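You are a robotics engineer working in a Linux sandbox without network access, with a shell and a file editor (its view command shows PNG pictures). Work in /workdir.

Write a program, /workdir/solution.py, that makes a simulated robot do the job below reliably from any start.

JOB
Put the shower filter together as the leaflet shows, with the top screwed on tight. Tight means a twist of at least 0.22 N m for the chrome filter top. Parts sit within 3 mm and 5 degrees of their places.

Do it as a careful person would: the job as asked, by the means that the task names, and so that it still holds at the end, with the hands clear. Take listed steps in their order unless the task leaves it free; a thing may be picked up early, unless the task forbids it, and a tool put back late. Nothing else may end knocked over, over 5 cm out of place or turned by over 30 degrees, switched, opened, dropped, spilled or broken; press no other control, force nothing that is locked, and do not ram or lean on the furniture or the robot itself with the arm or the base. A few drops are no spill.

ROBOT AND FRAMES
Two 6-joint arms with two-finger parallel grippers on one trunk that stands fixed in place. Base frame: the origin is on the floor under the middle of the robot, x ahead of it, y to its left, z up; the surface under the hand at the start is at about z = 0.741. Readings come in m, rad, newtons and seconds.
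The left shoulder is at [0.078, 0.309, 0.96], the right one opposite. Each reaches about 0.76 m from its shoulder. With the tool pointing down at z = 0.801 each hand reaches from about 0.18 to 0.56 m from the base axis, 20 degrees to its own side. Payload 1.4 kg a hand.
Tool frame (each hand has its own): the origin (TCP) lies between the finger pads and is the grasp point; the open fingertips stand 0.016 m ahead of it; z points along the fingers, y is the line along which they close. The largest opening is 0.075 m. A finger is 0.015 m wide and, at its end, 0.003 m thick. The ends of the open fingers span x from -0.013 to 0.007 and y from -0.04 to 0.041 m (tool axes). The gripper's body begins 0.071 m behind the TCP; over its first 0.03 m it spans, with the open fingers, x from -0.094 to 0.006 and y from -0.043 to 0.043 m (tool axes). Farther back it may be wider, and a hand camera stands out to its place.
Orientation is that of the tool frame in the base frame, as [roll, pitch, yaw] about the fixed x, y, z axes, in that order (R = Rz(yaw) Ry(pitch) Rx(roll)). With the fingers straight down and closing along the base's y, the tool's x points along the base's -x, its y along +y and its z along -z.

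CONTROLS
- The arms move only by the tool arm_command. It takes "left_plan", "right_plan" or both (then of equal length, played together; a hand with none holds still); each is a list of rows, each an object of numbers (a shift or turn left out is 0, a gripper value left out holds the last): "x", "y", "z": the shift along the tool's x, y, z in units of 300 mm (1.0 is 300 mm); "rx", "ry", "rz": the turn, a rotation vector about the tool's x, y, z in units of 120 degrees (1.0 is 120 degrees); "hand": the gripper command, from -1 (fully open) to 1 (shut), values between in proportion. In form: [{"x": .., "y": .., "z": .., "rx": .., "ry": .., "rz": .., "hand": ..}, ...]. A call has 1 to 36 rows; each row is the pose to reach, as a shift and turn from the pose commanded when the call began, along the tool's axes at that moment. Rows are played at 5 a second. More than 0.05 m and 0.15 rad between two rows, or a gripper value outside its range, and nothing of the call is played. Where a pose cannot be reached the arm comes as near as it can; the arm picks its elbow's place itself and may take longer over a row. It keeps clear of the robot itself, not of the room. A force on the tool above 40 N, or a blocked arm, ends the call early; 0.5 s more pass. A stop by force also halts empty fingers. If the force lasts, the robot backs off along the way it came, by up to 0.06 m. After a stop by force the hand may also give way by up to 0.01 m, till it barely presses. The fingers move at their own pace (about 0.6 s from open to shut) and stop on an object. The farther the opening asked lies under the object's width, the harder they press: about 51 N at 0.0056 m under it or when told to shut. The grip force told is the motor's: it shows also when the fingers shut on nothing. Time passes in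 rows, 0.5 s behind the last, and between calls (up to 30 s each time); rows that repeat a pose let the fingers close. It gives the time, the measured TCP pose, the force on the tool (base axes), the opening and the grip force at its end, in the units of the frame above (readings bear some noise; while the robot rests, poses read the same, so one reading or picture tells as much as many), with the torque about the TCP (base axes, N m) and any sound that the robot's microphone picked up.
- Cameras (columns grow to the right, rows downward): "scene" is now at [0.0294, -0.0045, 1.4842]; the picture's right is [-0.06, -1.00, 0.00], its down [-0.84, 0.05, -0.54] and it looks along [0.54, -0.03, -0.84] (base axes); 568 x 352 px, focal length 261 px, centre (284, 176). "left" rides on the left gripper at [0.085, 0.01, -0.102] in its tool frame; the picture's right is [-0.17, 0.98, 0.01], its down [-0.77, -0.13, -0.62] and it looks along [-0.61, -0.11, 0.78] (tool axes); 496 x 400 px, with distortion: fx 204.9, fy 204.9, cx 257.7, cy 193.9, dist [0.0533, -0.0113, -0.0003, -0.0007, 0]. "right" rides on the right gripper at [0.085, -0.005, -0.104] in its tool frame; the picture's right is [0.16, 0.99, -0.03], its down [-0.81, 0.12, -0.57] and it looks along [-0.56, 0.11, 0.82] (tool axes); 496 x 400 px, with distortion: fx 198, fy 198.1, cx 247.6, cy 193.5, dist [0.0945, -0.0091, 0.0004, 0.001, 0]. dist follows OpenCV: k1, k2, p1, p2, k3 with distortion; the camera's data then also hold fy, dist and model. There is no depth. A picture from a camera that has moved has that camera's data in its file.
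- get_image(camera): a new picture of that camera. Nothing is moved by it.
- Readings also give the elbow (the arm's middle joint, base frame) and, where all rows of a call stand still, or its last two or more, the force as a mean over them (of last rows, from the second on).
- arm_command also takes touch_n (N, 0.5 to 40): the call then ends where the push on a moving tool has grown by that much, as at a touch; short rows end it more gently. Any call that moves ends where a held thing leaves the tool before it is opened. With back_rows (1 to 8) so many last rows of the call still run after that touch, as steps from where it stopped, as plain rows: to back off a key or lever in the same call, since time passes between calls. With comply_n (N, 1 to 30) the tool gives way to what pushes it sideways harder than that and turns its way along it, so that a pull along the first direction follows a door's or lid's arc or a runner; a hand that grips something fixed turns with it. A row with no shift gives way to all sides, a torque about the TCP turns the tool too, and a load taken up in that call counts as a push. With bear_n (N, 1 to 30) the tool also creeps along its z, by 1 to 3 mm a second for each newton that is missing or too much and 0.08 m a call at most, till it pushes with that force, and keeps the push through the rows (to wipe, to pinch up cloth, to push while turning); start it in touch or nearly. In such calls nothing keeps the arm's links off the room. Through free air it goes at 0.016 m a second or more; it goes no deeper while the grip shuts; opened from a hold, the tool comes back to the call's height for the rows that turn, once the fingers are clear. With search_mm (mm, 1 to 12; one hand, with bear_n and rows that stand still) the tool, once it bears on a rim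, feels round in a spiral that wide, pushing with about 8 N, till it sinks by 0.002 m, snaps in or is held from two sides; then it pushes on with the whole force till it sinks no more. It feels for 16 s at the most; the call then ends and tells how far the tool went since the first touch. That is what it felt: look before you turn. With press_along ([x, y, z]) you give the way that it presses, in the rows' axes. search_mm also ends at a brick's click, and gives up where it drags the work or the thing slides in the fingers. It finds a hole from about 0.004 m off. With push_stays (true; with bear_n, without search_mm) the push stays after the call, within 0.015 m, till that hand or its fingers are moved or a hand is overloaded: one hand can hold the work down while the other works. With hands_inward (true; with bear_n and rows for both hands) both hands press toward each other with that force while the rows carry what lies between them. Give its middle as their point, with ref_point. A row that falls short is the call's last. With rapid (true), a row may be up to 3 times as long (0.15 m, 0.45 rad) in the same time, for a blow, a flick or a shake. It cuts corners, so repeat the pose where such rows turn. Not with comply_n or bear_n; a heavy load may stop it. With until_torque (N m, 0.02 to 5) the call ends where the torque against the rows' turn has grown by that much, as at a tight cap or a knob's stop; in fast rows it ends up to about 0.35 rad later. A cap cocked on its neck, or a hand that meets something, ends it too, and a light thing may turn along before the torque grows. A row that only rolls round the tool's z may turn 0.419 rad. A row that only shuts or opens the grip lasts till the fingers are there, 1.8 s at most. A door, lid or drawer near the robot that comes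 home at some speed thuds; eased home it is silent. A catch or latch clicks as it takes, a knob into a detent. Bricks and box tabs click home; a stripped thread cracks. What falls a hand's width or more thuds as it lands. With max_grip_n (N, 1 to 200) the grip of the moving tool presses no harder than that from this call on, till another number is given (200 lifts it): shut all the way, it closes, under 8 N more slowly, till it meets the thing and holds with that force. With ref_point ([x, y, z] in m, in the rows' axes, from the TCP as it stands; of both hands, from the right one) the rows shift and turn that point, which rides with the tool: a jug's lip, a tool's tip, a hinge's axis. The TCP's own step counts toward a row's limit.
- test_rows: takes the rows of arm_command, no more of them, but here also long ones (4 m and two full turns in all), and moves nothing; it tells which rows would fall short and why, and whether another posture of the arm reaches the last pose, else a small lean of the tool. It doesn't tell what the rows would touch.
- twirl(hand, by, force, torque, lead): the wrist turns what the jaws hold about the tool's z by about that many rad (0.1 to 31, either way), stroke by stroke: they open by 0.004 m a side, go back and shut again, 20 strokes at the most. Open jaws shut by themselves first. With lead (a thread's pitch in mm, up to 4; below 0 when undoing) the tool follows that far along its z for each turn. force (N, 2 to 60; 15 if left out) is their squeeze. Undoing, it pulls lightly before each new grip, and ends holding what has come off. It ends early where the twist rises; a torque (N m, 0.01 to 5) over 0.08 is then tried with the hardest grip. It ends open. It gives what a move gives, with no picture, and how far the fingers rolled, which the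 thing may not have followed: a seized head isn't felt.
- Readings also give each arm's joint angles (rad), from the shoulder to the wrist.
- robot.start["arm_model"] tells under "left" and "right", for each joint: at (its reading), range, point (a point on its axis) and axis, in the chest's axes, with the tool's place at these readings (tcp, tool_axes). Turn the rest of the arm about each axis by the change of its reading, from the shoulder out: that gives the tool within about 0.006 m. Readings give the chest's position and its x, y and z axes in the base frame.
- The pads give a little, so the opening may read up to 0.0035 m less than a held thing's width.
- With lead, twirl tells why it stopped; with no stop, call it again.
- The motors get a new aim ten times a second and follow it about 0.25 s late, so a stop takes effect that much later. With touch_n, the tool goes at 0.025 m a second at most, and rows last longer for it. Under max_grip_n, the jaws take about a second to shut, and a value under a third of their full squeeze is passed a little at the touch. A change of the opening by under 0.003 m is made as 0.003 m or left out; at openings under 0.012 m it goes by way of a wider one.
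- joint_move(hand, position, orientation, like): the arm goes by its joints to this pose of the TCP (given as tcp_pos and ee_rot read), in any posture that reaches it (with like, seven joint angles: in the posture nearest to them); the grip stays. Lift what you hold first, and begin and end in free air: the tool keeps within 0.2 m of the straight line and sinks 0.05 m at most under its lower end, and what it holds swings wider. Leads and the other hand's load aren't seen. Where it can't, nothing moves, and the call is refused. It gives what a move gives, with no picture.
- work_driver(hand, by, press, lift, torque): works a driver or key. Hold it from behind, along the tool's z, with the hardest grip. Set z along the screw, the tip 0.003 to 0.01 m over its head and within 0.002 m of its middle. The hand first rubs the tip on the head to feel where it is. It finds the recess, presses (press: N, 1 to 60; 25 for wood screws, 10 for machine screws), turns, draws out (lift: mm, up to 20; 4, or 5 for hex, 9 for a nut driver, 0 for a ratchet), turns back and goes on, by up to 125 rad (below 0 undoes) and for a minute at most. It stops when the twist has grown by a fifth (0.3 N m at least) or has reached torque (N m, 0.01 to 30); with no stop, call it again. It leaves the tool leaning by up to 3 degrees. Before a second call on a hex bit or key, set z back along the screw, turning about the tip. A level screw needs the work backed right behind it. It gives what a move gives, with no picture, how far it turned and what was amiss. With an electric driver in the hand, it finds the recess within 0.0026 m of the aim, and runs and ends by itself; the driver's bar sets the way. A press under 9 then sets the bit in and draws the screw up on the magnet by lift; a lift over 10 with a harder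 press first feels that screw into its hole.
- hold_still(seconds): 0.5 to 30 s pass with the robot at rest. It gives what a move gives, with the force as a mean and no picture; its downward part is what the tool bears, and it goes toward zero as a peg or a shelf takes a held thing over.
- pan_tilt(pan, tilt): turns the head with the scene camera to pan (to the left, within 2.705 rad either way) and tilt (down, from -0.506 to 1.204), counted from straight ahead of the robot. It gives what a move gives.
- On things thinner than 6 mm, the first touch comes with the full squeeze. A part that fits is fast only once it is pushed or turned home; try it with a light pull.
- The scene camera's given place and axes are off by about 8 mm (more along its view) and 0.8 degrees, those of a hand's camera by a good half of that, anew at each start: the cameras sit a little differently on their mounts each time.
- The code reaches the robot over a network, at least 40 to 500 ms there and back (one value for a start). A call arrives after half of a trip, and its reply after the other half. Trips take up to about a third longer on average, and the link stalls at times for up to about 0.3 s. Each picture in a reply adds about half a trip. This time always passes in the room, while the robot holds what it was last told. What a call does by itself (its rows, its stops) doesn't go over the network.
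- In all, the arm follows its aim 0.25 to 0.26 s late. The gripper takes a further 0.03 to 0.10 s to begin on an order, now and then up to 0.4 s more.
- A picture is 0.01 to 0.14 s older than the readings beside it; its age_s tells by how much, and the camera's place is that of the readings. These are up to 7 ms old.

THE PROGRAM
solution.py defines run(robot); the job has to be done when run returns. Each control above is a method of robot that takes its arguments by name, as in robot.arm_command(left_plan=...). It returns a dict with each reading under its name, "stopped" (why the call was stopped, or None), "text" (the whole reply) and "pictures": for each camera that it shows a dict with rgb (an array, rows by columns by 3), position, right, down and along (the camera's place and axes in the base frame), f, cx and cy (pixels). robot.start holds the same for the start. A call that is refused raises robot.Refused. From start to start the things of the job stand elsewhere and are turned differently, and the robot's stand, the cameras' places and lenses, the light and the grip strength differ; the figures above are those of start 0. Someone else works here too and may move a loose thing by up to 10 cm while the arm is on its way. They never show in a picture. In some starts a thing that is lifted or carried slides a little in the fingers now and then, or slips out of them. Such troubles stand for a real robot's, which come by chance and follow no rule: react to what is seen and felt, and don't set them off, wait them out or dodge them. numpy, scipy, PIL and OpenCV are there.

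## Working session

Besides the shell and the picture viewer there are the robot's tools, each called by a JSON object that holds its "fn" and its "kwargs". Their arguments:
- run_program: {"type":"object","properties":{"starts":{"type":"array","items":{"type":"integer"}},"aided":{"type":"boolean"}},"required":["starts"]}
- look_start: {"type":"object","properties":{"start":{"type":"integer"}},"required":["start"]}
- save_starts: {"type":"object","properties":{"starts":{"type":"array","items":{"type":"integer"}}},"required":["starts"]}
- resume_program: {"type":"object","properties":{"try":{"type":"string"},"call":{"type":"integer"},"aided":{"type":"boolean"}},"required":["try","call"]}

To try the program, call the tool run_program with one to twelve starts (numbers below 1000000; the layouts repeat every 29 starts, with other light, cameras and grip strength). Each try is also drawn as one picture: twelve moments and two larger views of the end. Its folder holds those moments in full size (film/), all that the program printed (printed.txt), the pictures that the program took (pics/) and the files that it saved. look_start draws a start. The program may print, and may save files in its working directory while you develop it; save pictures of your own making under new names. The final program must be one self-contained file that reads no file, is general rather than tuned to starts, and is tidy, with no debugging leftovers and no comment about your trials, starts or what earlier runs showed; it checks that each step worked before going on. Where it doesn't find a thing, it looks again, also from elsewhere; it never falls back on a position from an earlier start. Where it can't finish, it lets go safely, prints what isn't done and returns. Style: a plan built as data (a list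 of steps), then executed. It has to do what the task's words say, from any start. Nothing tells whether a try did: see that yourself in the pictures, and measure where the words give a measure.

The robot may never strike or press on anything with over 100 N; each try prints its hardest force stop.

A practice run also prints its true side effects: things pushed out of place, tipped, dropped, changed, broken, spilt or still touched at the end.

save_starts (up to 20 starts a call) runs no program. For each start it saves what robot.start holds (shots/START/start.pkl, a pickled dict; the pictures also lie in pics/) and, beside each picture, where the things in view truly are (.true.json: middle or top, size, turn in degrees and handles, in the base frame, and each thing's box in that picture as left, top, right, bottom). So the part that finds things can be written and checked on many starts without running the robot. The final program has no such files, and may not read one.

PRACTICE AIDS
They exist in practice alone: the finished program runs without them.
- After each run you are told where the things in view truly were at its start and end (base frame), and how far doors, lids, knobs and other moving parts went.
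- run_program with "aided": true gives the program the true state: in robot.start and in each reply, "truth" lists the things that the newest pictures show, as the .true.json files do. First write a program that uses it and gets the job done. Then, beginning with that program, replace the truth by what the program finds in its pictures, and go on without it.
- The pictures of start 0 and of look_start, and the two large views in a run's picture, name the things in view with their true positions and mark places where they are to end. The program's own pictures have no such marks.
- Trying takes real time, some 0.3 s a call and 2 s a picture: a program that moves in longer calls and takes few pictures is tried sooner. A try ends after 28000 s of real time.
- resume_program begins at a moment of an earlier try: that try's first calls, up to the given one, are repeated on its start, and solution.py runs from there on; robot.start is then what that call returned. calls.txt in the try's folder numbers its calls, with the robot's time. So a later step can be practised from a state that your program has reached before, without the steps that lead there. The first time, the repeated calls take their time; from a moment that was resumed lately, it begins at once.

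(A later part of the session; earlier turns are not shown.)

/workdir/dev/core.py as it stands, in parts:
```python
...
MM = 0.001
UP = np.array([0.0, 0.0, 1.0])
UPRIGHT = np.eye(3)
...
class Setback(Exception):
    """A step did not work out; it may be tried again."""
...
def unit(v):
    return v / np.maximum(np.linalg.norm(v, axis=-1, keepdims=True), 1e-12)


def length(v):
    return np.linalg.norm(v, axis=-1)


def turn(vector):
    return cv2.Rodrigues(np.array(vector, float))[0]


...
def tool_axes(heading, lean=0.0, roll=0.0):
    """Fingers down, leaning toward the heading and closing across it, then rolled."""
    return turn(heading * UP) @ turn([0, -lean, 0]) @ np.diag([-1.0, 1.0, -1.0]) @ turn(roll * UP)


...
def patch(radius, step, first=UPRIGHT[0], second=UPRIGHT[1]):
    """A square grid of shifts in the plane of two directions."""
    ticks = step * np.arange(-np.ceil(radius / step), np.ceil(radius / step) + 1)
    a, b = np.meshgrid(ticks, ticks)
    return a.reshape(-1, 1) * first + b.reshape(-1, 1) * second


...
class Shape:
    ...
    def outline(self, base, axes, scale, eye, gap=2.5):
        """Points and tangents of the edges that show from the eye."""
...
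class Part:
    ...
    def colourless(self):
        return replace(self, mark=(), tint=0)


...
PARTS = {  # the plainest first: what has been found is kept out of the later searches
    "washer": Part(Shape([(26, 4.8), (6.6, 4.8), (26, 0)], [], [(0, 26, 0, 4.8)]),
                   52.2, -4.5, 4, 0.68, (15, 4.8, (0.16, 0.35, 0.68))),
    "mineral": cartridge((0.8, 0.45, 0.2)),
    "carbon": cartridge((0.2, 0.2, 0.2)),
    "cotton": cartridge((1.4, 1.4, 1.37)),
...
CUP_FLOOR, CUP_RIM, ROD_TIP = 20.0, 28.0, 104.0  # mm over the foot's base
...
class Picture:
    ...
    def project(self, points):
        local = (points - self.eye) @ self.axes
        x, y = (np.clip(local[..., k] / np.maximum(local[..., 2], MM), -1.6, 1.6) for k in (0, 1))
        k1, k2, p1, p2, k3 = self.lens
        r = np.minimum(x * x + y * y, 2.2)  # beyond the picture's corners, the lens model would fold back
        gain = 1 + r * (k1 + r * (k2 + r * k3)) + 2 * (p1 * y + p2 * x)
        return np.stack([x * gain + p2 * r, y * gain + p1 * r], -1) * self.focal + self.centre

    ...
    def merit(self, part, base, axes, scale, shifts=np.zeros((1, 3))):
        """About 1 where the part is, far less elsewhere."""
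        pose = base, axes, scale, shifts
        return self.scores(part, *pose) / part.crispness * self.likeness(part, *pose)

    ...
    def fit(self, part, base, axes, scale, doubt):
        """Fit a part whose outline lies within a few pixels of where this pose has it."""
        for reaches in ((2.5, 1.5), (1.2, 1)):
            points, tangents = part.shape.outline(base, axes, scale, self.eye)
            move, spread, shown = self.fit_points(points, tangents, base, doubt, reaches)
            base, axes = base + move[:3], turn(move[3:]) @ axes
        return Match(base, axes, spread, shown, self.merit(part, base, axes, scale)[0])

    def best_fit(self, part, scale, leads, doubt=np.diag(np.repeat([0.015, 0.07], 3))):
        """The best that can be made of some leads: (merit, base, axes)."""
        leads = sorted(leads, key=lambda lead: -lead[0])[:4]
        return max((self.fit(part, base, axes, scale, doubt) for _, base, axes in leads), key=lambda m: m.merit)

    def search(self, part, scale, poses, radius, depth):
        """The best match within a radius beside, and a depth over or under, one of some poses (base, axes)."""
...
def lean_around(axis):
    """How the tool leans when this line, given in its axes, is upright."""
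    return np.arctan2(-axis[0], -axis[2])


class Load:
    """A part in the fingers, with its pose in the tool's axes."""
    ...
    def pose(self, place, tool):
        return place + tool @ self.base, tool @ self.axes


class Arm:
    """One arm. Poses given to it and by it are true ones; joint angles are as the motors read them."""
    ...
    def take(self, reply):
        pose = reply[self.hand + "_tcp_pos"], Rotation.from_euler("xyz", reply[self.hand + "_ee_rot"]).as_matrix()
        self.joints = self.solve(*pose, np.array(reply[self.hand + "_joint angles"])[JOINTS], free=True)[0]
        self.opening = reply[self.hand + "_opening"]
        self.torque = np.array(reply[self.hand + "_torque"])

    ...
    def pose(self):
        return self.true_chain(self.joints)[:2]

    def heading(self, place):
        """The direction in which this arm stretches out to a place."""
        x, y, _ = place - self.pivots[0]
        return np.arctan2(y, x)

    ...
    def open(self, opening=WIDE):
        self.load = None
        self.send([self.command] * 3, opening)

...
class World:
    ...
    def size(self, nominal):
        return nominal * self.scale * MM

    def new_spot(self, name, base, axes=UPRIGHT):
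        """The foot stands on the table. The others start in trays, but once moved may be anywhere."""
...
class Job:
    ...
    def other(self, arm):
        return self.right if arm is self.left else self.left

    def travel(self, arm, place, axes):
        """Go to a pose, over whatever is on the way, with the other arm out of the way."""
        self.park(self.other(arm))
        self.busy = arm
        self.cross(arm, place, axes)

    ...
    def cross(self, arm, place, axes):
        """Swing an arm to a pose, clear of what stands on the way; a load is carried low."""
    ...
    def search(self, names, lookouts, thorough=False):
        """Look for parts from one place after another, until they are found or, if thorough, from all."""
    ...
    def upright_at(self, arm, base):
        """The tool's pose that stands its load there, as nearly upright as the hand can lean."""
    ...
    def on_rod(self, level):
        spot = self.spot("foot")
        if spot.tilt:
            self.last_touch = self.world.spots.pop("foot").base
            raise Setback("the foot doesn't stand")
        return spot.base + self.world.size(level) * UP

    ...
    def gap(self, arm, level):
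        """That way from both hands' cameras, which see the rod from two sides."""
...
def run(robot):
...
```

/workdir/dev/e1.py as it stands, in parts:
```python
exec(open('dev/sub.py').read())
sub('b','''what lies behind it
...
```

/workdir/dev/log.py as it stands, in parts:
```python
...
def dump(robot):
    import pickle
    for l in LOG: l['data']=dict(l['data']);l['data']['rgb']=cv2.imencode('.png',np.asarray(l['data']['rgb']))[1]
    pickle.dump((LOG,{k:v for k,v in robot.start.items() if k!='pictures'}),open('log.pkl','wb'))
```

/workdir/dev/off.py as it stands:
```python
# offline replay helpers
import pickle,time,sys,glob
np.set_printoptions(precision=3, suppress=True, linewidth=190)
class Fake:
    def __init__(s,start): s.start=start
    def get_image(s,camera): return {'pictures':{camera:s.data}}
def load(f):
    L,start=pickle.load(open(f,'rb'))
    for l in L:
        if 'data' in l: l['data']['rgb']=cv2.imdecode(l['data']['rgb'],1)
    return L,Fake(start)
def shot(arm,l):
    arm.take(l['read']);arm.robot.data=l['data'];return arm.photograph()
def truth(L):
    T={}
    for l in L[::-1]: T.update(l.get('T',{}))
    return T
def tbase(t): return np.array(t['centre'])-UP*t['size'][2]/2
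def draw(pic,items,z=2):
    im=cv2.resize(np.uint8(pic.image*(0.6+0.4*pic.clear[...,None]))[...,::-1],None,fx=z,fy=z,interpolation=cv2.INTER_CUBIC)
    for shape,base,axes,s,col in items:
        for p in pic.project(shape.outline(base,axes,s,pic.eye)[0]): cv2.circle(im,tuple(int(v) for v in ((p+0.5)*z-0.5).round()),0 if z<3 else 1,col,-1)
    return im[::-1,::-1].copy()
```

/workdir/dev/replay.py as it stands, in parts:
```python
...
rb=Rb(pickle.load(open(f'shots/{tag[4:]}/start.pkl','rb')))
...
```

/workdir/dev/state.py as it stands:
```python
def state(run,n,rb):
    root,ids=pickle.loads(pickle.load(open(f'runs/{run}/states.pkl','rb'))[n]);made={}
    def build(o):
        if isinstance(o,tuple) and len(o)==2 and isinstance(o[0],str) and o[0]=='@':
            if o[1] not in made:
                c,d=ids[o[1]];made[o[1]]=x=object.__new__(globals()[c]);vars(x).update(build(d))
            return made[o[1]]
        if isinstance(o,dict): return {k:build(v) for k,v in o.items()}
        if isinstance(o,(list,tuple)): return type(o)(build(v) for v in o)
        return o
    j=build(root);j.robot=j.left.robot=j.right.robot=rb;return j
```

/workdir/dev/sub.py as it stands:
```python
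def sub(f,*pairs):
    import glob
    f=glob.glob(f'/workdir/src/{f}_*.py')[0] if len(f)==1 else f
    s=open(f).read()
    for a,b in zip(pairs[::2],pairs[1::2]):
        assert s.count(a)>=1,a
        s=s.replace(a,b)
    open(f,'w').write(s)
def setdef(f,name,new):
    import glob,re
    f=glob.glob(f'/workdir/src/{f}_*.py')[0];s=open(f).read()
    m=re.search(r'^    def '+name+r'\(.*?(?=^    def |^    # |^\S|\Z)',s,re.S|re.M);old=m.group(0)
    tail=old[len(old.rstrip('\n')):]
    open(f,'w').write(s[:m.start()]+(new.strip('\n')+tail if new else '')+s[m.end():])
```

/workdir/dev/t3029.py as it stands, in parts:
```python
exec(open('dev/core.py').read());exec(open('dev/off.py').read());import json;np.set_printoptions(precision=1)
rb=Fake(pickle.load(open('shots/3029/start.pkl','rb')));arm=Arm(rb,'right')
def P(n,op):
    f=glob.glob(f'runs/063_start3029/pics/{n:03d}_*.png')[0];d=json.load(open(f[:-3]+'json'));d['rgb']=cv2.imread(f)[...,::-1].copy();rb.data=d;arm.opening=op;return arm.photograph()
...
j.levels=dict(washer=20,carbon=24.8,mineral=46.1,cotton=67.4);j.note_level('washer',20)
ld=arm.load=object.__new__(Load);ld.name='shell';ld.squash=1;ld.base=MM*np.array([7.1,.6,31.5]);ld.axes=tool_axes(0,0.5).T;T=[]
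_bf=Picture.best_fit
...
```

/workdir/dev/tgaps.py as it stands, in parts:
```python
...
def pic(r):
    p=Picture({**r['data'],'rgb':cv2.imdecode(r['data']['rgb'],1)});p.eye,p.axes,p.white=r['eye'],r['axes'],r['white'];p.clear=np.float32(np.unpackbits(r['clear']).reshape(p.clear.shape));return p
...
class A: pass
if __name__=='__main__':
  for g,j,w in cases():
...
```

View /workdir/view/a.png

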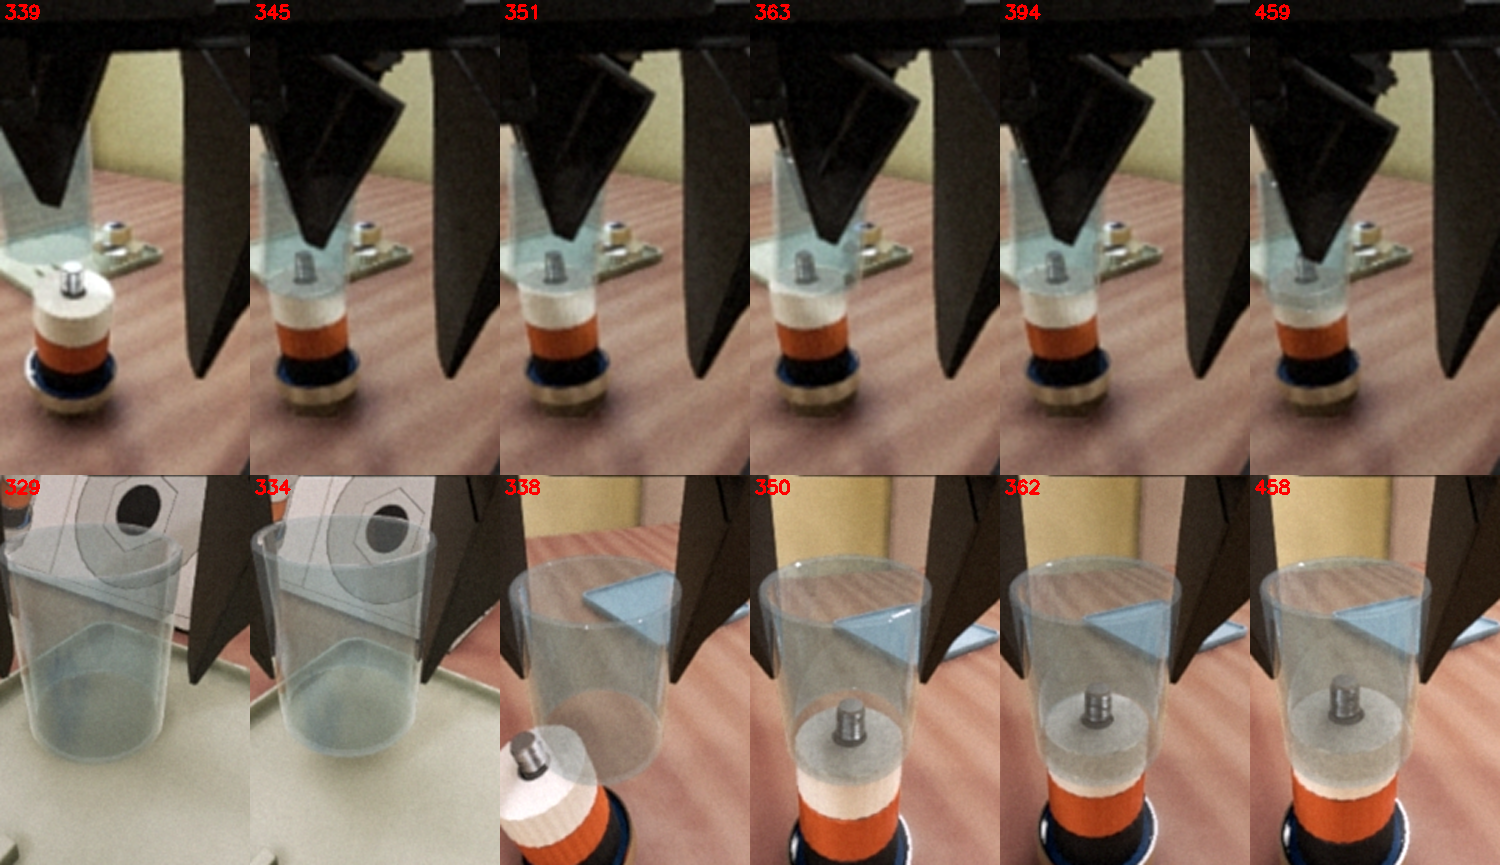

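```bash
cd /workdir && export OMP_NUM_THREADS=1 && ls runs/063_start3029/pics | grep right.png | head -3; sed -i 's/^P(7,/P(6,/' dev/t3029.py; python3 dev/t3029.py
```

```text
000_right.png
006_right.png
024_right.png
334
    1 lead 1.00 [ 7.1  0.6 31.5] fit 0.09 [ 7.3  0.6 31.5] lean 0.50
    7 lead 0.27 [11.5  0.6 25.9] fit 0.31 [11.7  0.6 26.3] lean 0.64
  -> [ 7.1  0.6 31.5]
334
    1 lead 1.00 [ 7.1  0.6 31.5] fit 0.09 [ 7.3  0.6 31.5] lean 0.50
    7 lead 0.27 [11.5  0.6 25.9] fit 0.31 [11.7  0.6 26.3] lean 0.64
  -> [ 7.1  0.6 31.5]
338
  foot 0.13259138551779764 [ 44.8 -19.7 105.2] room 0.017985873241876192
    1 lead 1.00 [ 7.1  0.6 31.5] fit 0.04 [ 7.   0.6 31.5] lean 0.50
    7 lead 0.14 [10.1  0.6 35.2] fit 0.25 [10.8  0.6 35. ] lean 0.62
  -> [ 7.1  0.6 31.5]
341
  foot 1.3043858407608788 [40.7 -4.7 93.9] room 0.010028160904193971
    1 lead 1.00 [ 7.1  0.6 31.5] fit -0.02 [ 7.5  0.6 31.3] lean 0.51
    7 lead 0.04 [ 6.3  0.6 43.3] fit 0.12 [ 6.1  0.6 43.4] lean 0.39
  -> [ 7.1  0.6 31.5]
344
  foot 1.2547179192968194 [46.9 -4.2 91.4] room 0.016124554541729952
    1 lead 1.00 [ 7.1  0.6 31.5] fit -0.07 [ 6.9  0.6 31.6] lean 0.49
    7 lead 0.06 [12.7  0.6 42.3] fit 0.15 [16.5  0.6 41.9] lean 0.55
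  -> [ 7.1  0.6 31.5]
350
  foot 1.252848917379803 [47.  -4.2 95.8] room 0.01621020674169729
    1 lead 1.00 [ 7.1  0.6 31.5] fit -0.08 [ 7.3  0.6 31.4] lean 0.51
    7 lead 0.03 [13.   0.6 43.3] fit 0.14 [17.3  0.6 42.6] lean 0.60
  -> [ 7.1  0.6 31.5]
366
  foot 1.1358515200075896 [45.7 -7.4 84.6] room 0.015287532620550867
    1 lead 1.00 [ 7.1  0.6 31.5] fit -0.03 [ 7.3  0.6 31.4] lean 0.51
    7 lead 0.06 [12.9  0.6 42.2] fit 0.13 [12.9  0.6 42.2] lean 0.50
  -> [ 7.1  0.6 31.5]
397
  foot 1.1988914162606503 [48.2 -4.5 81. ] room 0.017383499549470948
    1 lead 1.00 [ 7.1  0.6 31.5] fit -0.05 [ 7.   0.6 31.5] lean 0.50
    7 lead 0.05 [ 5.7  0.6 42.5] fit 0.13 [ 5.5  0.6 42.6] lean 0.44
  -> [ 7.1  0.6 31.5]
```

```bash
cd /workdir && export OMP_NUM_THREADS=1 && sed -i 's/^P(6,/P(0,/' dev/t3029.py; python3 dev/t3029.py
```

```text
334
    1 lead 1.00 [ 7.1  0.6 31.5] fit 0.02 [ 7.1  0.6 31.5] lean 0.50
    7 lead 0.13 [-1.2  0.6 28. ] fit 0.24 [-1.6  0.6 27.4] lean 0.35
  -> [ 7.1  0.6 31.5]
334
    1 lead 1.00 [ 7.1  0.6 31.5] fit 0.02 [ 7.1  0.6 31.5] lean 0.50
    7 lead 0.13 [-1.2  0.6 28. ] fit 0.24 [-1.6  0.6 27.4] lean 0.35
  -> [ 7.1  0.6 31.5]
338
  foot 0.19286438748564094 [  2.  -28.6  69.3] room -0.0023030468633173894
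  -> [ 7.1  0.6 31.5]
341
  foot 0.16688235962539275 [-23.3 -20.5 141.2] room 0.03381167733011392
    1 lead 1.00 [ 7.1  0.6 31.5] fit -0.04 [ 7.1  0.6 31.5] lean 0.50
    7 lead -0.03 [ 3.4  0.6 25.5] fit 0.09 [ 9.2  0.6 22.9] lean 0.60
  -> [ 7.1  0.6 31.5]
344
  foot 0.20599729401003666 [-26.5 -19.8 141.1] room 0.03371390640601124
    1 lead 1.00 [ 7.1  0.6 31.5] fit 0.04 [ 7.1  0.6 31.5] lean 0.50
    7 lead 0.05 [ 9.6  0.6 30.5] fit 0.15 [ 3.9  0.6 26.8] lean 0.35
  -> [ 7.1  0.6 31.5]
350
  foot 0.21184810530987122 [  1.4  42.9 118.5] room 0.011946031468635605
    1 lead 1.00 [ 7.1  0.6 31.5] fit 0.03 [ 7.1  0.6 31.5] lean 0.50
    7 lead 0.03 [ 7.1  0.6 31.5] fit 0.09 [ 0.1  0.6 30.6] lean 0.35
  -> [ 7.1  0.6 31.5]
366
  foot 0.19668462584750482 [-24.7 -22.6 144.4] room 0.036976470105450465
    1 lead 1.00 [ 7.1  0.6 31.5] fit -0.00 [ 7.1  0.6 31.5] lean 0.50
    7 lead 0.08 [ 9.8  0.6 23.5] fit 0.20 [ 9.7  0.6 23.5] lean 0.40
  -> [ 7.1  0.6 31.5]
397
  foot 0.17243730870524562 [-24.  -12.5 133.2] room 0.025805775394404762
    1 lead 1.00 [ 7.1  0.6 31.5] fit 0.01 [ 7.1  0.6 31.5] lean 0.50
    7 lead 0.18 [ 6.2  0.6 24.6] fit 0.32 [ 6.1  0.6 24.6] lean 0.35
  -> [ 7.1  0.6 31.5]
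```

View /workdir/view/a.png

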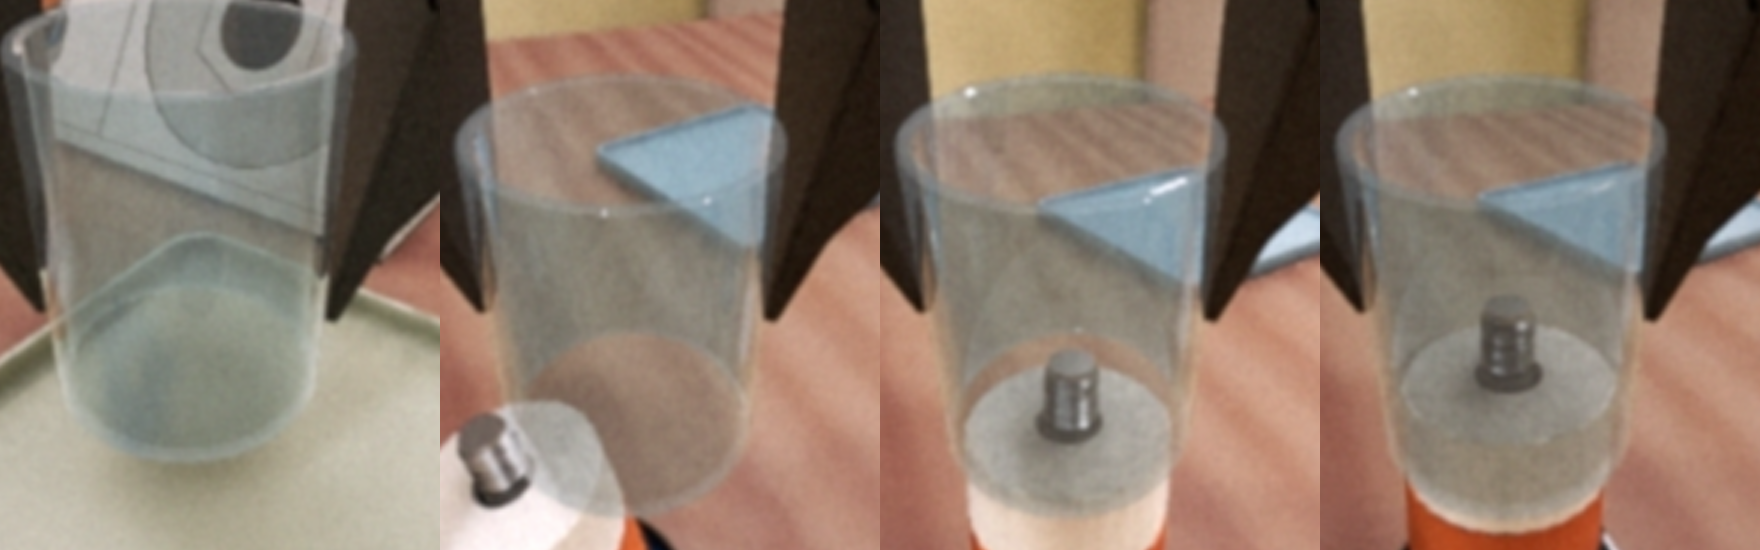

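```bash
cd /workdir && export OMP_NUM_THREADS=1 && python3 - <<'E'
exec(open('dev/sub.py').read())
sub('dev/t3029.py',"rb=Fake(pickle.load(open('shots/3029/start.pkl','rb')));arm=Arm(rb,'right')","exec(open('dev/state.py').read());L,rb=load('runs/065_start3029/log.pkl');arm=state('065_start3029',244,rb).right;l0=[l for l in L if l['n']==262][0];arm.take(l0['read'])",
"P(0,0.0749);","","ld.base=MM*np.array([7.1,.6,31.5]);ld.axes=tool_axes(0,0.5).T","_,ld.base,ld.axes=l0['load']")
E
python3 dev/t3029.py
```

```text
334
    1 lead 1.00 [ 6.8  0.6 31.6] fit 0.95 [ 7.1  0.6 31.3] lean 0.37
    7 lead 0.96 [ 7.4  0.6 30.4] fit 0.99 [ 7.6  0.5 30.1] lean 0.37
  -> [ 7.1  0.6 31.3]
334
    1 lead 1.00 [ 7.1  0.6 31.3] fit 0.96 [ 7.3  0.6 31.1] lean 0.38
    7 lead 0.96 [ 7.7  0.6 30.1] fit 0.99 [ 7.7  0.5 30. ] lean 0.37
  -> [ 7.3  0.6 31.1]
338
  foot 0.5274576374894685 [ 10.4  -4.8 124.6] room 0.01712314167079898
    1 lead 1.00 [ 7.3  0.6 31.1] fit 0.11 [ 7.3  0.7 31.1] lean 0.38
    7 lead 0.59 [ 9.6  0.6 47.3] fit 0.75 [10.3  0.7 44.4] lean 0.53
  -> [10.3  0.7 44.4]
341
  foot 1.3115181217384155 [-3.   4.1 93.4] room -0.0140324479965932
  -> [10.3  0.7 44.4]
344
  foot 1.2778755080462756 [ 2.6  5.3 91.7] room -0.015754724627021655
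  -> [10.3  0.7 44.4]
350
  foot 1.2491219237129663 [ 3.4  4.9 95.5] room -0.011947121088005441
  -> [10.3  0.7 44.4]
366
  foot 1.1465757155305483 [ 2.1  2.1 84. ] room -0.02345163821739349
  -> [10.3  0.7 44.4]
397
  foot 1.2213800346139343 [ 4.5  5.  80.8] room -0.024270936365325922
  -> [10.3  0.7 44.4]
```

View /workdir/view/a.png

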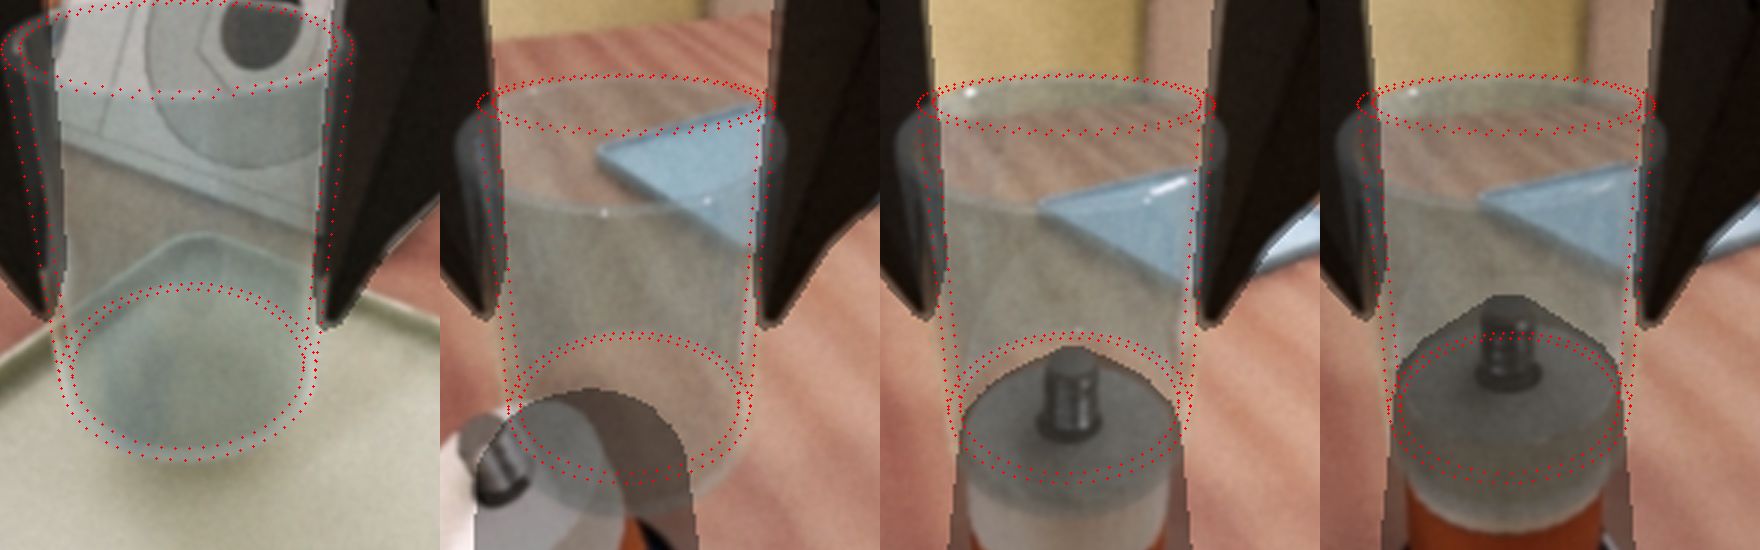

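```bash
cd /workdir && export OMP_NUM_THREADS=1 && cat > dev/t3029b.py <<'E'
exec(open('dev/t3029.py').read().split('_bf=')[0])
part=PARTS['shell'].colourless();load=ld
for n in (338,):
    p=P(n,0.0543);place,tool=arm.pose();pivot,(base,axes)=place-5*MM*tool[:,0],ld.pose(place,tool)
    doubt = block_diag(0.15 * MM * tool.T, tool.T * [[0.002], [0.01], [0.002]]);doubt[4, :3] = np.cross(doubt[4, 3:], base - pivot)
    down = unit(np.cross(tool[:, 1], np.cross(tool[:, 1], UP)));side=np.cross(down, tool[:, 1])
    shifts=patch(20*MM,MM,side,down)+7*MM*down;best=[]
    for angle in 0.05*np.arange(-10,8):
        swing=turn(angle*tool[:,1]);swung=pivot+swing@(base-pivot);m=p.merit(part,swung,swing@axes,w.scale,shifts);s=shifts[m.argmax()]
        f=p.fit(part,swung+s,swing@axes,w.scale,doubt);print('%.2f m %.2f side %.0f down %.0f fit %.2f lean %.2f'%(angle,m.max(),s@side*1000,s@down*1000,f.merit,lean_around(f.axes[:,2]@tool)),(f.base-place)@tool*1000);best.append(f)
    f=max(best,key=lambda f:f.merit);T.append(draw(p,[(part.shape,f.base,f.axes,w.scale,(0,0,255))],3)[350:900,560:1000])
cv2.imwrite('view/a.png',np.hstack(T))
E
python3 dev/t3029b.py; sed -i 's/ld.lean/lean_around(ld.axes[:,2])/g; s/o.lean/lean_around(o.axes[:,2])/g' dev/tslide.py;  python3 dev/tslide.py 044 045 046 047 055 061 062 2>&1 | tail -40
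```

```text
-0.50 m 0.37 side -20 down 8 fit 0.34 lean -0.14 [11.8  0.7 33.6]
-0.45 m 0.41 side -18 down 9 fit 0.42 lean -0.10 [11.6  0.6 35.5]
-0.40 m 0.46 side -7 down 26 fit 0.38 lean -0.03 [ 9.5  0.5 55.3]
-0.35 m 0.43 side -18 down 3 fit 0.46 lean 0.01 [13.1  0.5 30.1]
-0.30 m 0.47 side -11 down 11 fit 0.52 lean 0.06 [11.2  0.5 40. ]
-0.25 m 0.50 side 6 down 8 fit 0.52 lean 0.11 [-4.   0.5 43.1]
-0.20 m 0.53 side -6 down 14 fit 0.53 lean 0.17 [11.3  0.6 44.2]
-0.15 m 0.53 side -5 down 14 fit 0.52 lean 0.21 [11.6  0.6 44.4]
-0.10 m 0.58 side -4 down 14 fit 0.56 lean 0.26 [12.2  0.6 44.3]
-0.05 m 0.74 side -5 down 11 fit 0.75 lean 0.31 [13.7  0.6 40.6]
0.00 m 0.78 side -2 down 14 fit 0.92 lean 0.34 [13.3  0.7 44.2]
0.05 m 0.75 side -2 down 12 fit 0.77 lean 0.41 [14.7  0.7 41.6]
0.10 m 0.67 side -2 down 12 fit 0.75 lean 0.44 [15.4  0.7 41. ]
0.15 m 0.65 side -1 down 11 fit 0.66 lean 0.51 [16.4  0.6 39.4]
0.20 m 0.61 side -0 down 12 fit 0.62 lean 0.56 [17.1  0.6 40. ]
0.25 m 0.55 side 9 down 26 fit 0.50 lean 0.61 [15.1  0.7 55.3]
0.30 m 0.54 side 9 down 26 fit 0.49 lean 0.66 [16.5  0.7 54.3]
0.35 m 0.55 side 7 down 21 fit 0.57 lean 0.71 [17.9  0.8 47.8]
062_start3001 297 300 stack tool [-1.1 -1.5] along axis 1.8 across -0.5 swing 0 m138 t0/0
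062_start3001 300 303 stack tool [0.9 2. ] along axis -2.2 across 0.1 swing -1 m138 t1/0
062_start3001 303 306 stack tool [ -3.9 -12.2] along axis 12.8 across 0.7 swing 0 m130 t1/0
062_start3002 67 69 washer tool [ 1.8 -3.4] along axis 2.6 across 2.8 swing 1 m70 t1/0
062_start3002 314 317 stack tool [33.9 86.6] along axis -93.0 across 1.0 swing -1 m129 t1/0
062_start3002 317 320 stack tool [-1.8 -4.9] along axis 5.2 across -0.0 swing -0 m136 t1/0
062_start3002 320 323 stack tool [-1.   2.1] along axis -1.6 across -1.7 swing 0 m134 t1/0
062_start3002 326 329 stack tool [ -5.6 -12.9] along axis 14.0 across -0.8 swing 0 m127 t1/0
062_start3004 66 68 washer tool [ 1.3 -2.2] along axis 1.6 across 1.9 swing 0 m83 t1/0
062_start3004 230 233 cotton tool [-2.5  1.4] along axis -0.5 across -2.8 swing 6 m85 t6/8
062_start3006 66 68 washer tool [ 1.8 -2.9] along axis 2.2 across 2.6 swing 0 m84 t1/0
062_start3006 357 360 stack tool [33.  83.5] along axis -89.8 across 0.3 swing -0 m130 t0/0
062_start3006 360 363 stack tool [-0.7 -1.4] along axis 1.6 across -0.1 swing 0 m136 t0/0
062_start3006 366 369 stack tool [0.1 1.9] along axis -1.9 across -0.6 swing -0 m133 t1/0
062_start3006 369 372 stack tool [-0.1 -1.5] along axis 1.5 across 0.5 swing 1 m133 t0/0
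062_start3006 375 378 stack tool [ -4.8 -12. ] along axis 13.0 across -0.0 swing -0 m130 t0/0
062_start3008 68 70 washer tool [-4.9  0.8] along axis 0.9 across -4.8 swing 3 m35 t1/9
062_start3008 85 88 washer tool [-1.9 -6.5] along axis 6.7 across 0.3 swing -17 m48 t17/11
062_start3008 310 313 stack tool [34.1 95.6] along axis -101.5 across -0.2 swing -0 m131 t1/0
062_start3008 313 316 stack tool [1.2 0.2] along axis -0.6 across 1.0 swing 0 m133 t1/0
062_start3008 319 322 stack tool [-2.1 -2. ] along axis 2.6 across -1.3 swing -0 m127 t1/0
062_start3008 322 325 stack tool [ -4.8 -11.8] along axis 12.7 across -0.5 swing -0 m117 t1/0
062_start3009 65 67 washer tool [ 1.8 -3.3] along axis 2.5 across 2.8 swing 1 m83 t1/0
062_start3009 407 410 stack tool [33.8 87. ] along axis -93.3 across 2.1 swing 1 m135 t1/0
062_start3009 413 416 stack tool [-1.4 -3.2] along axis 3.5 across -0.2 swing -1 m136 t1/0
062_start3009 416 419 stack tool [ -4.7 -13. ] along axis 13.8 across 0.0 swing 0 m124 t1/0
062_start3011 78 80 washer tool [ 1.5 -2.7] along axis 2.1 across 2.3 swing 1 m72 t1/0
062_start3011 104 107 washer tool [-3.7  0.8] along axis 0.5 across -3.8 swing 17 m75 t16/18
062_start3011 119 122 washer tool [ -0.9 -11. ] along axis 9.5 across 5.6 swing 29 m67 t27/23
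062_start3011 325 328 stack tool [35.6 93. ] along axis -99.6 across 0.2 swing -1 m135 t1/0
062_start3011 328 331 stack tool [-1.6 -6.3] along axis 6.5 across 0.6 swing 0 m134 t1/0
062_start3011 331 334 stack tool [-2.  -0.8] along axis 1.5 across -1.6 swing -0 m131 t1/0
062_start3011 334 337 stack tool [2.4 0.8] along axis -1.6 across 2.0 swing -0 m135 t1/0
062_start3011 340 343 stack tool [ -6.3 -15.4] along axis 16.6 across -0.5 swing -0 m125 t1/0
062_start3012 66 68 washer tool [ 1.3 -1.9] along axis 1.3 across 1.9 swing 0 m69 t1/0
062_start3012 270 273 stack tool [37.3 81.5] along axis -89.6 across 1.8 swing -2 m133 t1/0
062_start3012 273 276 stack tool [-2.1 -2.6] along axis 3.1 across -1.0 swing 0 m129 t1/0
062_start3012 285 288 stack tool [ -5.5 -11.5] along axis 12.8 across -0.9 swing 0 m112 t0/0
062_start3012 357 360 top tool [-1.5  2.1] along axis -1.4 across -2.1 swing -5 m110 t3/2
062_start3012 363 366 top tool [ 1.1 -1.8] along axis 1.4 across 1.6 swing 2 m102 t1/2
```

View /workdir/view/a.png

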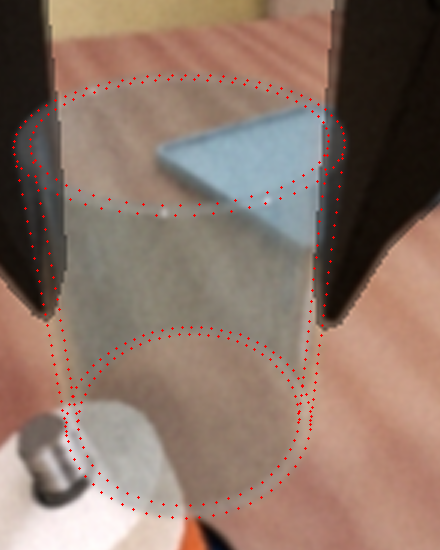

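```bash
cd /workdir && export OMP_NUM_THREADS=1 && ls runs/063_start3029/pics | grep png | tr '\n' ' ' | sed 's/.png//g; s/_right/r/g; s/_left/l/g; s/_scene/S/g' | cut -c1-560; echo; cat > dev/replay2.py <<'E'
# replay2.py RUN_S LASTPIC [N: slip after picture N | -N: grip fails after picture N]
exec(open('dev/replay.py').read().split('_a=World')[0])
def grip(j,a,w,s):
    if -rb.n in slips: slips.discard(-rb.n);raise Setback('no hold')
    a.opening=j.world.size(w)*(0.985 if s<5 else 1)
Job.grip=grip
def thread(j,arm):
    print('\n',arm.load.name);j.travel(arm,*j.upright_at(arm,j.on_rod(ROD_TIP+28)));o=j.other(arm);h=o.heading(j.on_rod(0));j.cross(o,j.on_rod(0)+turn(h*UP)@[-0.16,0,0.14],tool_axes(h,0.35))
    while len(files)>1 and o.hand in files[1] and arm.hand in files[0]:
        if len(files)>3 and o.hand not in files[3]: j.world.new_spot('foot',j.on_rod(0))
        g=j.gap(arm,0);print(rb.n,-g*1000,*(['est',(arm.load.pose(*arm.pose())[0]-j.on_rod(0))*1000,arm.load.base*1000,'l%.2f\n'%lean_around(arm.load.axes[:,2])] if arm.load.name=='shell' else []),end='; ')
    return False
Job.thread=thread
run(rb)
E
```

```text
000l 000r 000S 003l 006r 009S 012l 015l 018l 020l 024r 027r 029r 032r 036l 038l 041l 044S 047r 052r 056r 061r 067r 070r 079r 082S 084r 088r 093r 098r 100r 104r 105l 107r 108l 111r 112l 114r 115l 127r 129S 131l 134l 138l 146l 150l 155l 161l 164l 165r 168l 169r 171l 172r 174l 175r 188l 191S 193l 196l 203l 208l 214l 216l 218l 220l 223S 225l 227l 229l 232l 234l 236l 238l 241l 246l 251l 254l 255r 258l 259r 261l 262r 264l 265r 267l 268r 279l 281S 283l 286l 290l 295l 299l 300r 302l 303r 305l 306r 308l 309r 318l 320S 322r 325r 329r 334r 338r 339l 341r 342l 344r 
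```

```bash
cd /workdir && export OMP_NUM_THREADS=1 && time python3 dev/replay2.py 063_3029 400 -138 208 2>&1 | tr -s ' '
```

```text
stand the foot where both hands reach it: the foot is no longer where it was

 washer
105 [ 3.3 0.8 134.8]; 108 [ -2.6 4. 116.6]; 112 [ -0.2 -0. 115.7]; 115 [ 0.1 -0.1 97.7]; put on the first cartridge: no hold

 carbon
165 [ 4.8 1.4 128.6]; 169 [ 1. 1.1 114.5]; 172 [ 0.1 1.3 113.2]; 175 [ 0.5 0.6 100.6]; 
 mineral
put on the second cartridge: slipped

 mineral
255 [ 0.2 3.9 131.5]; 259 [ 0.3 2.5 112.7]; 262 [ 1.4 1.3 111.5]; 265 [ 1.1 1.3 112. ]; 268 [ 0.8 1.7 98.3]; 
 cotton
300 [ 0.1 0.3 129.4]; 303 [ 3. 0.3 115.3]; 306 [ 0.2 1. 113. ]; 309 [ 0.8 0.6 98.9]; 
 shell
339 [ 6.6 0.6 114.9] est [ 6.1 1.2 116.2] [10.4 0.3 45. ] l0.53
; 342 [-7.3 -1.1 99.3] est [-2.1 2. 96.4] [10.4 0.3 45. ] l0.53
; 345 [ 4.5 8.5 93.3] est [ 3.1 4.1 94.4] [10.4 0.3 45. ] l0.53
; 348 [-6.8 -7.3 98.3] est [-2.5 -3.9 97.2] [10.4 0.3 45. ] l0.53
; 351 [ 5.4 8.4 97. ] est [ 3.1 3.5 98.1] [10.4 0.3 45. ] l0.53
; 354 [ 5.7 8.5 100.5] est [ 4.6 5.3 99.8] [10.4 0.3 45. ] l0.53
; 357 [ 5.1 7. 100.4] est [ 5.1 5.5 99.5] [10.4 0.3 45. ] l0.53
; 360 [ 6.1 7.9 92.8] est [ 4.1 4.2 90.7] [10.4 0.3 45. ] l0.53
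; 363 [-5.6 -7.7 93.7] est [-1.5 -3.3 94.4] [10.4 0.3 45. ] l0.53
; 367 [ 4.6 6.5 87.6] est [ 1.7 1.5 84.8] [10.4 0.3 45. ] l0.53
; 370 [ -3.3 -4.7 114.9] est [ 0.3 0.4 117.4] [10.4 0.3 45. ] l0.53
; 373 [ 5. 9.2 99.7] est [ 2.9 5.6 99.7] [10.4 0.3 45. ] l0.53
; 376 [ 6.2 6.8 100.3] est [ 6.1 6.1 99.7] [10.4 0.3 45. ] l0.53
; 379 [ 4.2 6.1 92.8] est [ 1. 0.8 95.6] [10.4 0.3 45. ] l0.53
; 382 [ 6.4 8. 100. ] est [ 5.6 5.9 99.1] [10.4 0.3 45. ] l0.53
; 385 [ 6.7 6.9 99.5] est [ 5.8 4.9 98.7] [10.4 0.3 45. ] l0.53
; 388 [ 6. 7.1 92.2] est [ 3.2 2.8 90.1] [10.4 0.3 45. ] l0.53
; 391 [-6.1 -8.4 97.2] est [-2.3 -3.6 95.1] [10.4 0.3 45. ] l0.53
; 394 [ 5.2 8. 94.3] est [ 2.3 3.8 95.3] [10.4 0.3 45. ] l0.53
; 398 [ 4.8 6.4 84.4] est [ 3.1 3.9 82.6] [10.4 0.3 45. ] l0.53
; put on the shell: the shell isn't in its place
stop at 400 right
real	1m34.487s
user	1m34.273s
sys	0m1.051s
```

```bash
cd /workdir && export OMP_NUM_THREADS=1 && cat > dev/mkshell2.py <<'E'
# held shells: picture with camera, finger mask, stack mask, tool pose and the right load pose
exec(open('dev/t3029.py').read().split('_bf=')[0]);out=[]
def pack(tag,n,data,p,arm,b,ax,s,px,near):
    out.append(dict(tag=tag,n=n,data={**data,'rgb':cv2.imencode('.png',data['rgb'])[1]},eye=p.eye,axes=p.axes,white=p.white,clear=np.packbits(p.clear>0),pose=arm.pose(),load=(b,ax),scale=s,px=px,near=near))
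ax=tool_axes(0,0.34).T;b=np.array([13.3,.7,44.2])*MM;spot=None
for n in (341,338,350,369,400,431,434,444+2):
    p=P(n,0.0543);m=p.search(w.parts['foot'],w.scale,[(spot if spot is not None else np.r_[(arm.pose()[0]+arm.pose()[1]@b)[:2],0.735],UPRIGHT)],0.02,0.02);spot=m.base
    pack('slid%d'%n,n,rb.data,p,arm,b,ax,w.scale,p.project(w.parts['foot'].shape.outline(m.base,UPRIGHT,w.scale,p.eye)[0]),n not in(338,369,400,431))
for d in sorted(sum((glob.glob('runs/'+r+'*') for r in ('044','045','046','047','055','061','062')),[])):
    L,rb=load(d+'/log.pkl');c=0;A={h:Arm(rb,h) for h in('left','right')}
    for l in L:
        if l['cam']=='scene': continue
        a=A[l['cam']];F=l.get('fits',[])
        if a.mount is None: shot(a,l)
        held=l.get('load',[0])[0]=='shell' or F and F[0]['name']=='shell' and l['read'][l['cam']+'_finger_force']>2 and l['read'][l['cam']+'_opening']<0.069 and length(F[0]['base']-F[0]['eye'])<0.18
        if held and c<3:
            p=shot(a,l)
            if not c: f=F[0];X=p.axes@f['cam'].T;ld=Load('shell',0,p.eye+X@(f['base']-f['eye']),X@f['axes'],*a.pose());ref=ld.base,ld.axes,f['scale']
            S=[g for g in F if g['name']=='stack']
            if c and S: pack(d[5:],l['n'],l['data'],p,a,*ref,S[0]['px'],c>1)
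            c+=1
pickle.dump(out,open('dev/shells2.pkl','wb'));print(len(out))
E
python3 dev/mkshell2.py; cat > dev/tshell2.py <<'E'
exec(open('dev/tgaps.py').read().split("if __name__")[0]);np.set_printoptions(precision=1)
part=PARTS['shell'].colourless()
def check(p,base,axes,place,tool,scale,px,un=0,side=16,step=1,angles=0.05*np.arange(-3,4),hide=1):
    if un: p.clear=np.maximum(p.clear,1-cv2.dilate(p.clear,np.ones((un,un))))
    if hide: h=cv2.convexHull(px.round().astype(np.int32));cv2.fillConvexPoly(p.clear,h,0);cv2.polylines(p.clear,[h],True,0,4)
    pivot=place-5*MM*tool[:,0]
    doubt = block_diag(0.15 * MM * tool.T, tool.T * [[0.002], [0.01], [0.002]]);doubt[4, :3] = np.cross(doubt[4, 3:], base - pivot)
    down = unit(np.cross(tool[:, 1], np.cross(tool[:, 1], UP)));sd=np.cross(down, tool[:, 1])
    shifts, leads = patch(16 * MM, step*MM, sd*side/16, down) + 7 * MM * down, []
    for angle in angles:
        swing = turn(angle * tool[:, 1]);swung = pivot + swing @ (base - pivot)
        merits = p.merit(part, swung, swing @ axes, scale, shifts) - length(shifts * [15, 15, 5])
        leads.append((merits.max() - 0.2 * abs(angle), swung + shifts[merits.argmax()], swing @ axes))
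    stayed, moved = (p.best_fit(part, scale, some, doubt) for some in ([(1, base, axes)], leads))
    m = moved if moved.merit > stayed.merit + 0.12 + min(length(moved.axes[:, 2] - axes[:, 2]), 0.2) else stayed
    return (m.base,m.axes,m.merit) if m.merit>0.45 else (base,axes,m.merit)
for v in sys.argv[1:]:
    rng=np.random.default_rng(0);R={};t0=time.time();M=[]
    for r in pickle.load(open('dev/shells2.pkl','rb')):
        p=pic(r);c=p.clear;place,tool=r['pose'];b,ax=r['load'];side=np.cross([0,1,0],ax[:,2])
        for slide in (0,6,14):
            k=slide>0;sw=turn([0,k*rng.uniform(-.06,.06),0]);b0=sw@b+slide*MM*ax[:,2]+k*rng.uniform(-3,3)*MM*side;p.clear=c.copy()
            B,X,m=check(p,place+tool@b0,tool@sw@ax,place,tool,r['scale'],r['px'],**eval('dict(%s)'%v))
            d=((B-place)@tool-b)*1000;R.setdefault((r['tag'][:4]=='slid',bool(r['near']),slide),[]).append((d@side,d@ax[:,2],np.degrees(lean_around(X[:,2]@tool)-lean_around(ax[:,2])),m))
    print(v,'%.0fs'%(time.time()-t0))
    for k in sorted({k[:2] for k in R}):
        print('  ','slid' if k[0] else 'norm','near' if k[1] else 'high',' | '.join('bad %d/%d lat %.1f m %.2f'%(((e[:,0]>4)|(e[:,1]>6)|(e[:,2]>5)).sum(),len(e),np.percentile(e[:,0],80),np.median(e[:,3])) for s in (0,6,14) for e in [abs(np.array(R[k+(s,)]))]),flush=True)
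E
python3 dev/tshell2.py "" "un=11,side=8" > /tmp/a & python3 dev/tshell2.py "un=11" "side=8" >/tmp/b; wait; cat /tmp/a /tmp/b
```

```text
90
 39s
   norm high bad 7/41 lat 2.9 m 0.86 | bad 8/41 lat 2.8 m 0.87 | bad 9/41 lat 3.1 m 0.87
   norm near bad 7/41 lat 0.9 m 0.72 | bad 12/41 lat 4.1 m 0.76 | bad 14/41 lat 4.1 m 0.75
   slid high bad 0/4 lat 1.3 m 0.78 | bad 0/4 lat 2.6 m 0.80 | bad 0/4 lat 3.4 m 0.78
   slid near bad 1/4 lat 3.7 m 0.77 | bad 1/4 lat 2.9 m 0.75 | bad 0/4 lat 2.9 m 0.76
un=11,side=8 43s
   norm high bad 6/41 lat 2.1 m 1.26 | bad 7/41 lat 2.4 m 1.28 | bad 7/41 lat 3.1 m 1.27
   norm near bad 5/41 lat 2.1 m 1.14 | bad 8/41 lat 2.9 m 1.16 | bad 8/41 lat 2.5 m 1.15
   slid high bad 0/4 lat 1.3 m 1.11 | bad 0/4 lat 2.4 m 1.17 | bad 0/4 lat 2.1 m 1.17
   slid near bad 0/4 lat 1.8 m 1.14 | bad 0/4 lat 3.1 m 1.15 | bad 0/4 lat 2.8 m 1.15
un=11 40s
   norm high bad 7/41 lat 2.9 m 1.26 | bad 7/41 lat 2.3 m 1.26 | bad 7/41 lat 3.1 m 1.27
   norm near bad 5/41 lat 1.8 m 1.13 | bad 8/41 lat 2.5 m 1.14 | bad 9/41 lat 2.7 m 1.15
   slid high bad 0/4 lat 1.3 m 1.11 | bad 0/4 lat 2.6 m 1.17 | bad 0/4 lat 1.9 m 1.17
   slid near bad 0/4 lat 1.8 m 1.14 | bad 0/4 lat 3.1 m 1.15 | bad 0/4 lat 2.6 m 1.15
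side=8 43s
   norm high bad 7/41 lat 2.1 m 0.86 | bad 8/41 lat 3.0 m 0.87 | bad 9/41 lat 3.3 m 0.86
   norm near bad 7/41 lat 1.0 m 0.72 | bad 11/41 lat 4.2 m 0.76 | bad 12/41 lat 2.2 m 0.76
   slid high bad 0/4 lat 1.3 m 0.78 | bad 0/4 lat 2.4 m 0.80 | bad 0/4 lat 3.0 m 0.79
   slid near bad 1/4 lat 3.8 m 0.76 | bad 1/4 lat 2.7 m 0.76 | bad 0/4 lat 2.9 m 0.76
```

```bash
cd /workdir && export OMP_NUM_THREADS=1 && cat > dev/tshell3.py <<'E'
exec(open('dev/tshell2.py').read().split("for v in sys")[0]);T=[]
for r in pickle.load(open('dev/shells2.pkl','rb')):
    if r['near']: continue
    p=pic(r);c=p.clear;place,tool=r['pose'];b,ax=r['load'];side=np.cross([0,1,0],ax[:,2])
    B,X,m=check(p,place+tool@b,tool@ax,place,tool,r['scale'],r['px'],un=11)
    d=((B-place)@tool-b)*1000;e=np.array((d@side,d@ax[:,2],np.degrees(lean_around(X[:,2]@tool)-lean_around(ax[:,2])),m))
    if abs(e[0])>3 or abs(e[1])>5 or abs(e[2])>4:
        print(r['tag'],e);u,v=(p.project(B+X[:,2]*0.04)*3).astype(int);im=draw(p,[(part.shape,B,X,r['scale'],(0,0,255))],3)[::-1,::-1]
        T.append(cv2.resize(im[v-330:v+270,u-225:u+225][::-1,::-1],(300,400),interpolation=cv2.INTER_AREA))
T+=[T[0]*0]*(-len(T)%5);cv2.imwrite('view/a.png',np.vstack([np.hstack(T[i:i+5]) for i in range(0,len(T),5)]))
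E
python3 dev/tshell3.py
```

```text
047_start14 [-3.7  1.7  1.4  1.3]
055_start1027 [-3.3 -8.   3.2  1.1]
062_start3001 [-3.1  3.5 -8.8  1.3]
062_start3002 [ 5.3  0.2 -0.4  0.9]
062_start3006 [18.6 -3.4  2.7  0.6]
062_start3008 [-8.1 -0.1  0.1  0.5]
062_start3009 [-4.5 -0.5  4.7  1.2]
062_start3011 [-6.8 -4.8  5.5  0.5]
```

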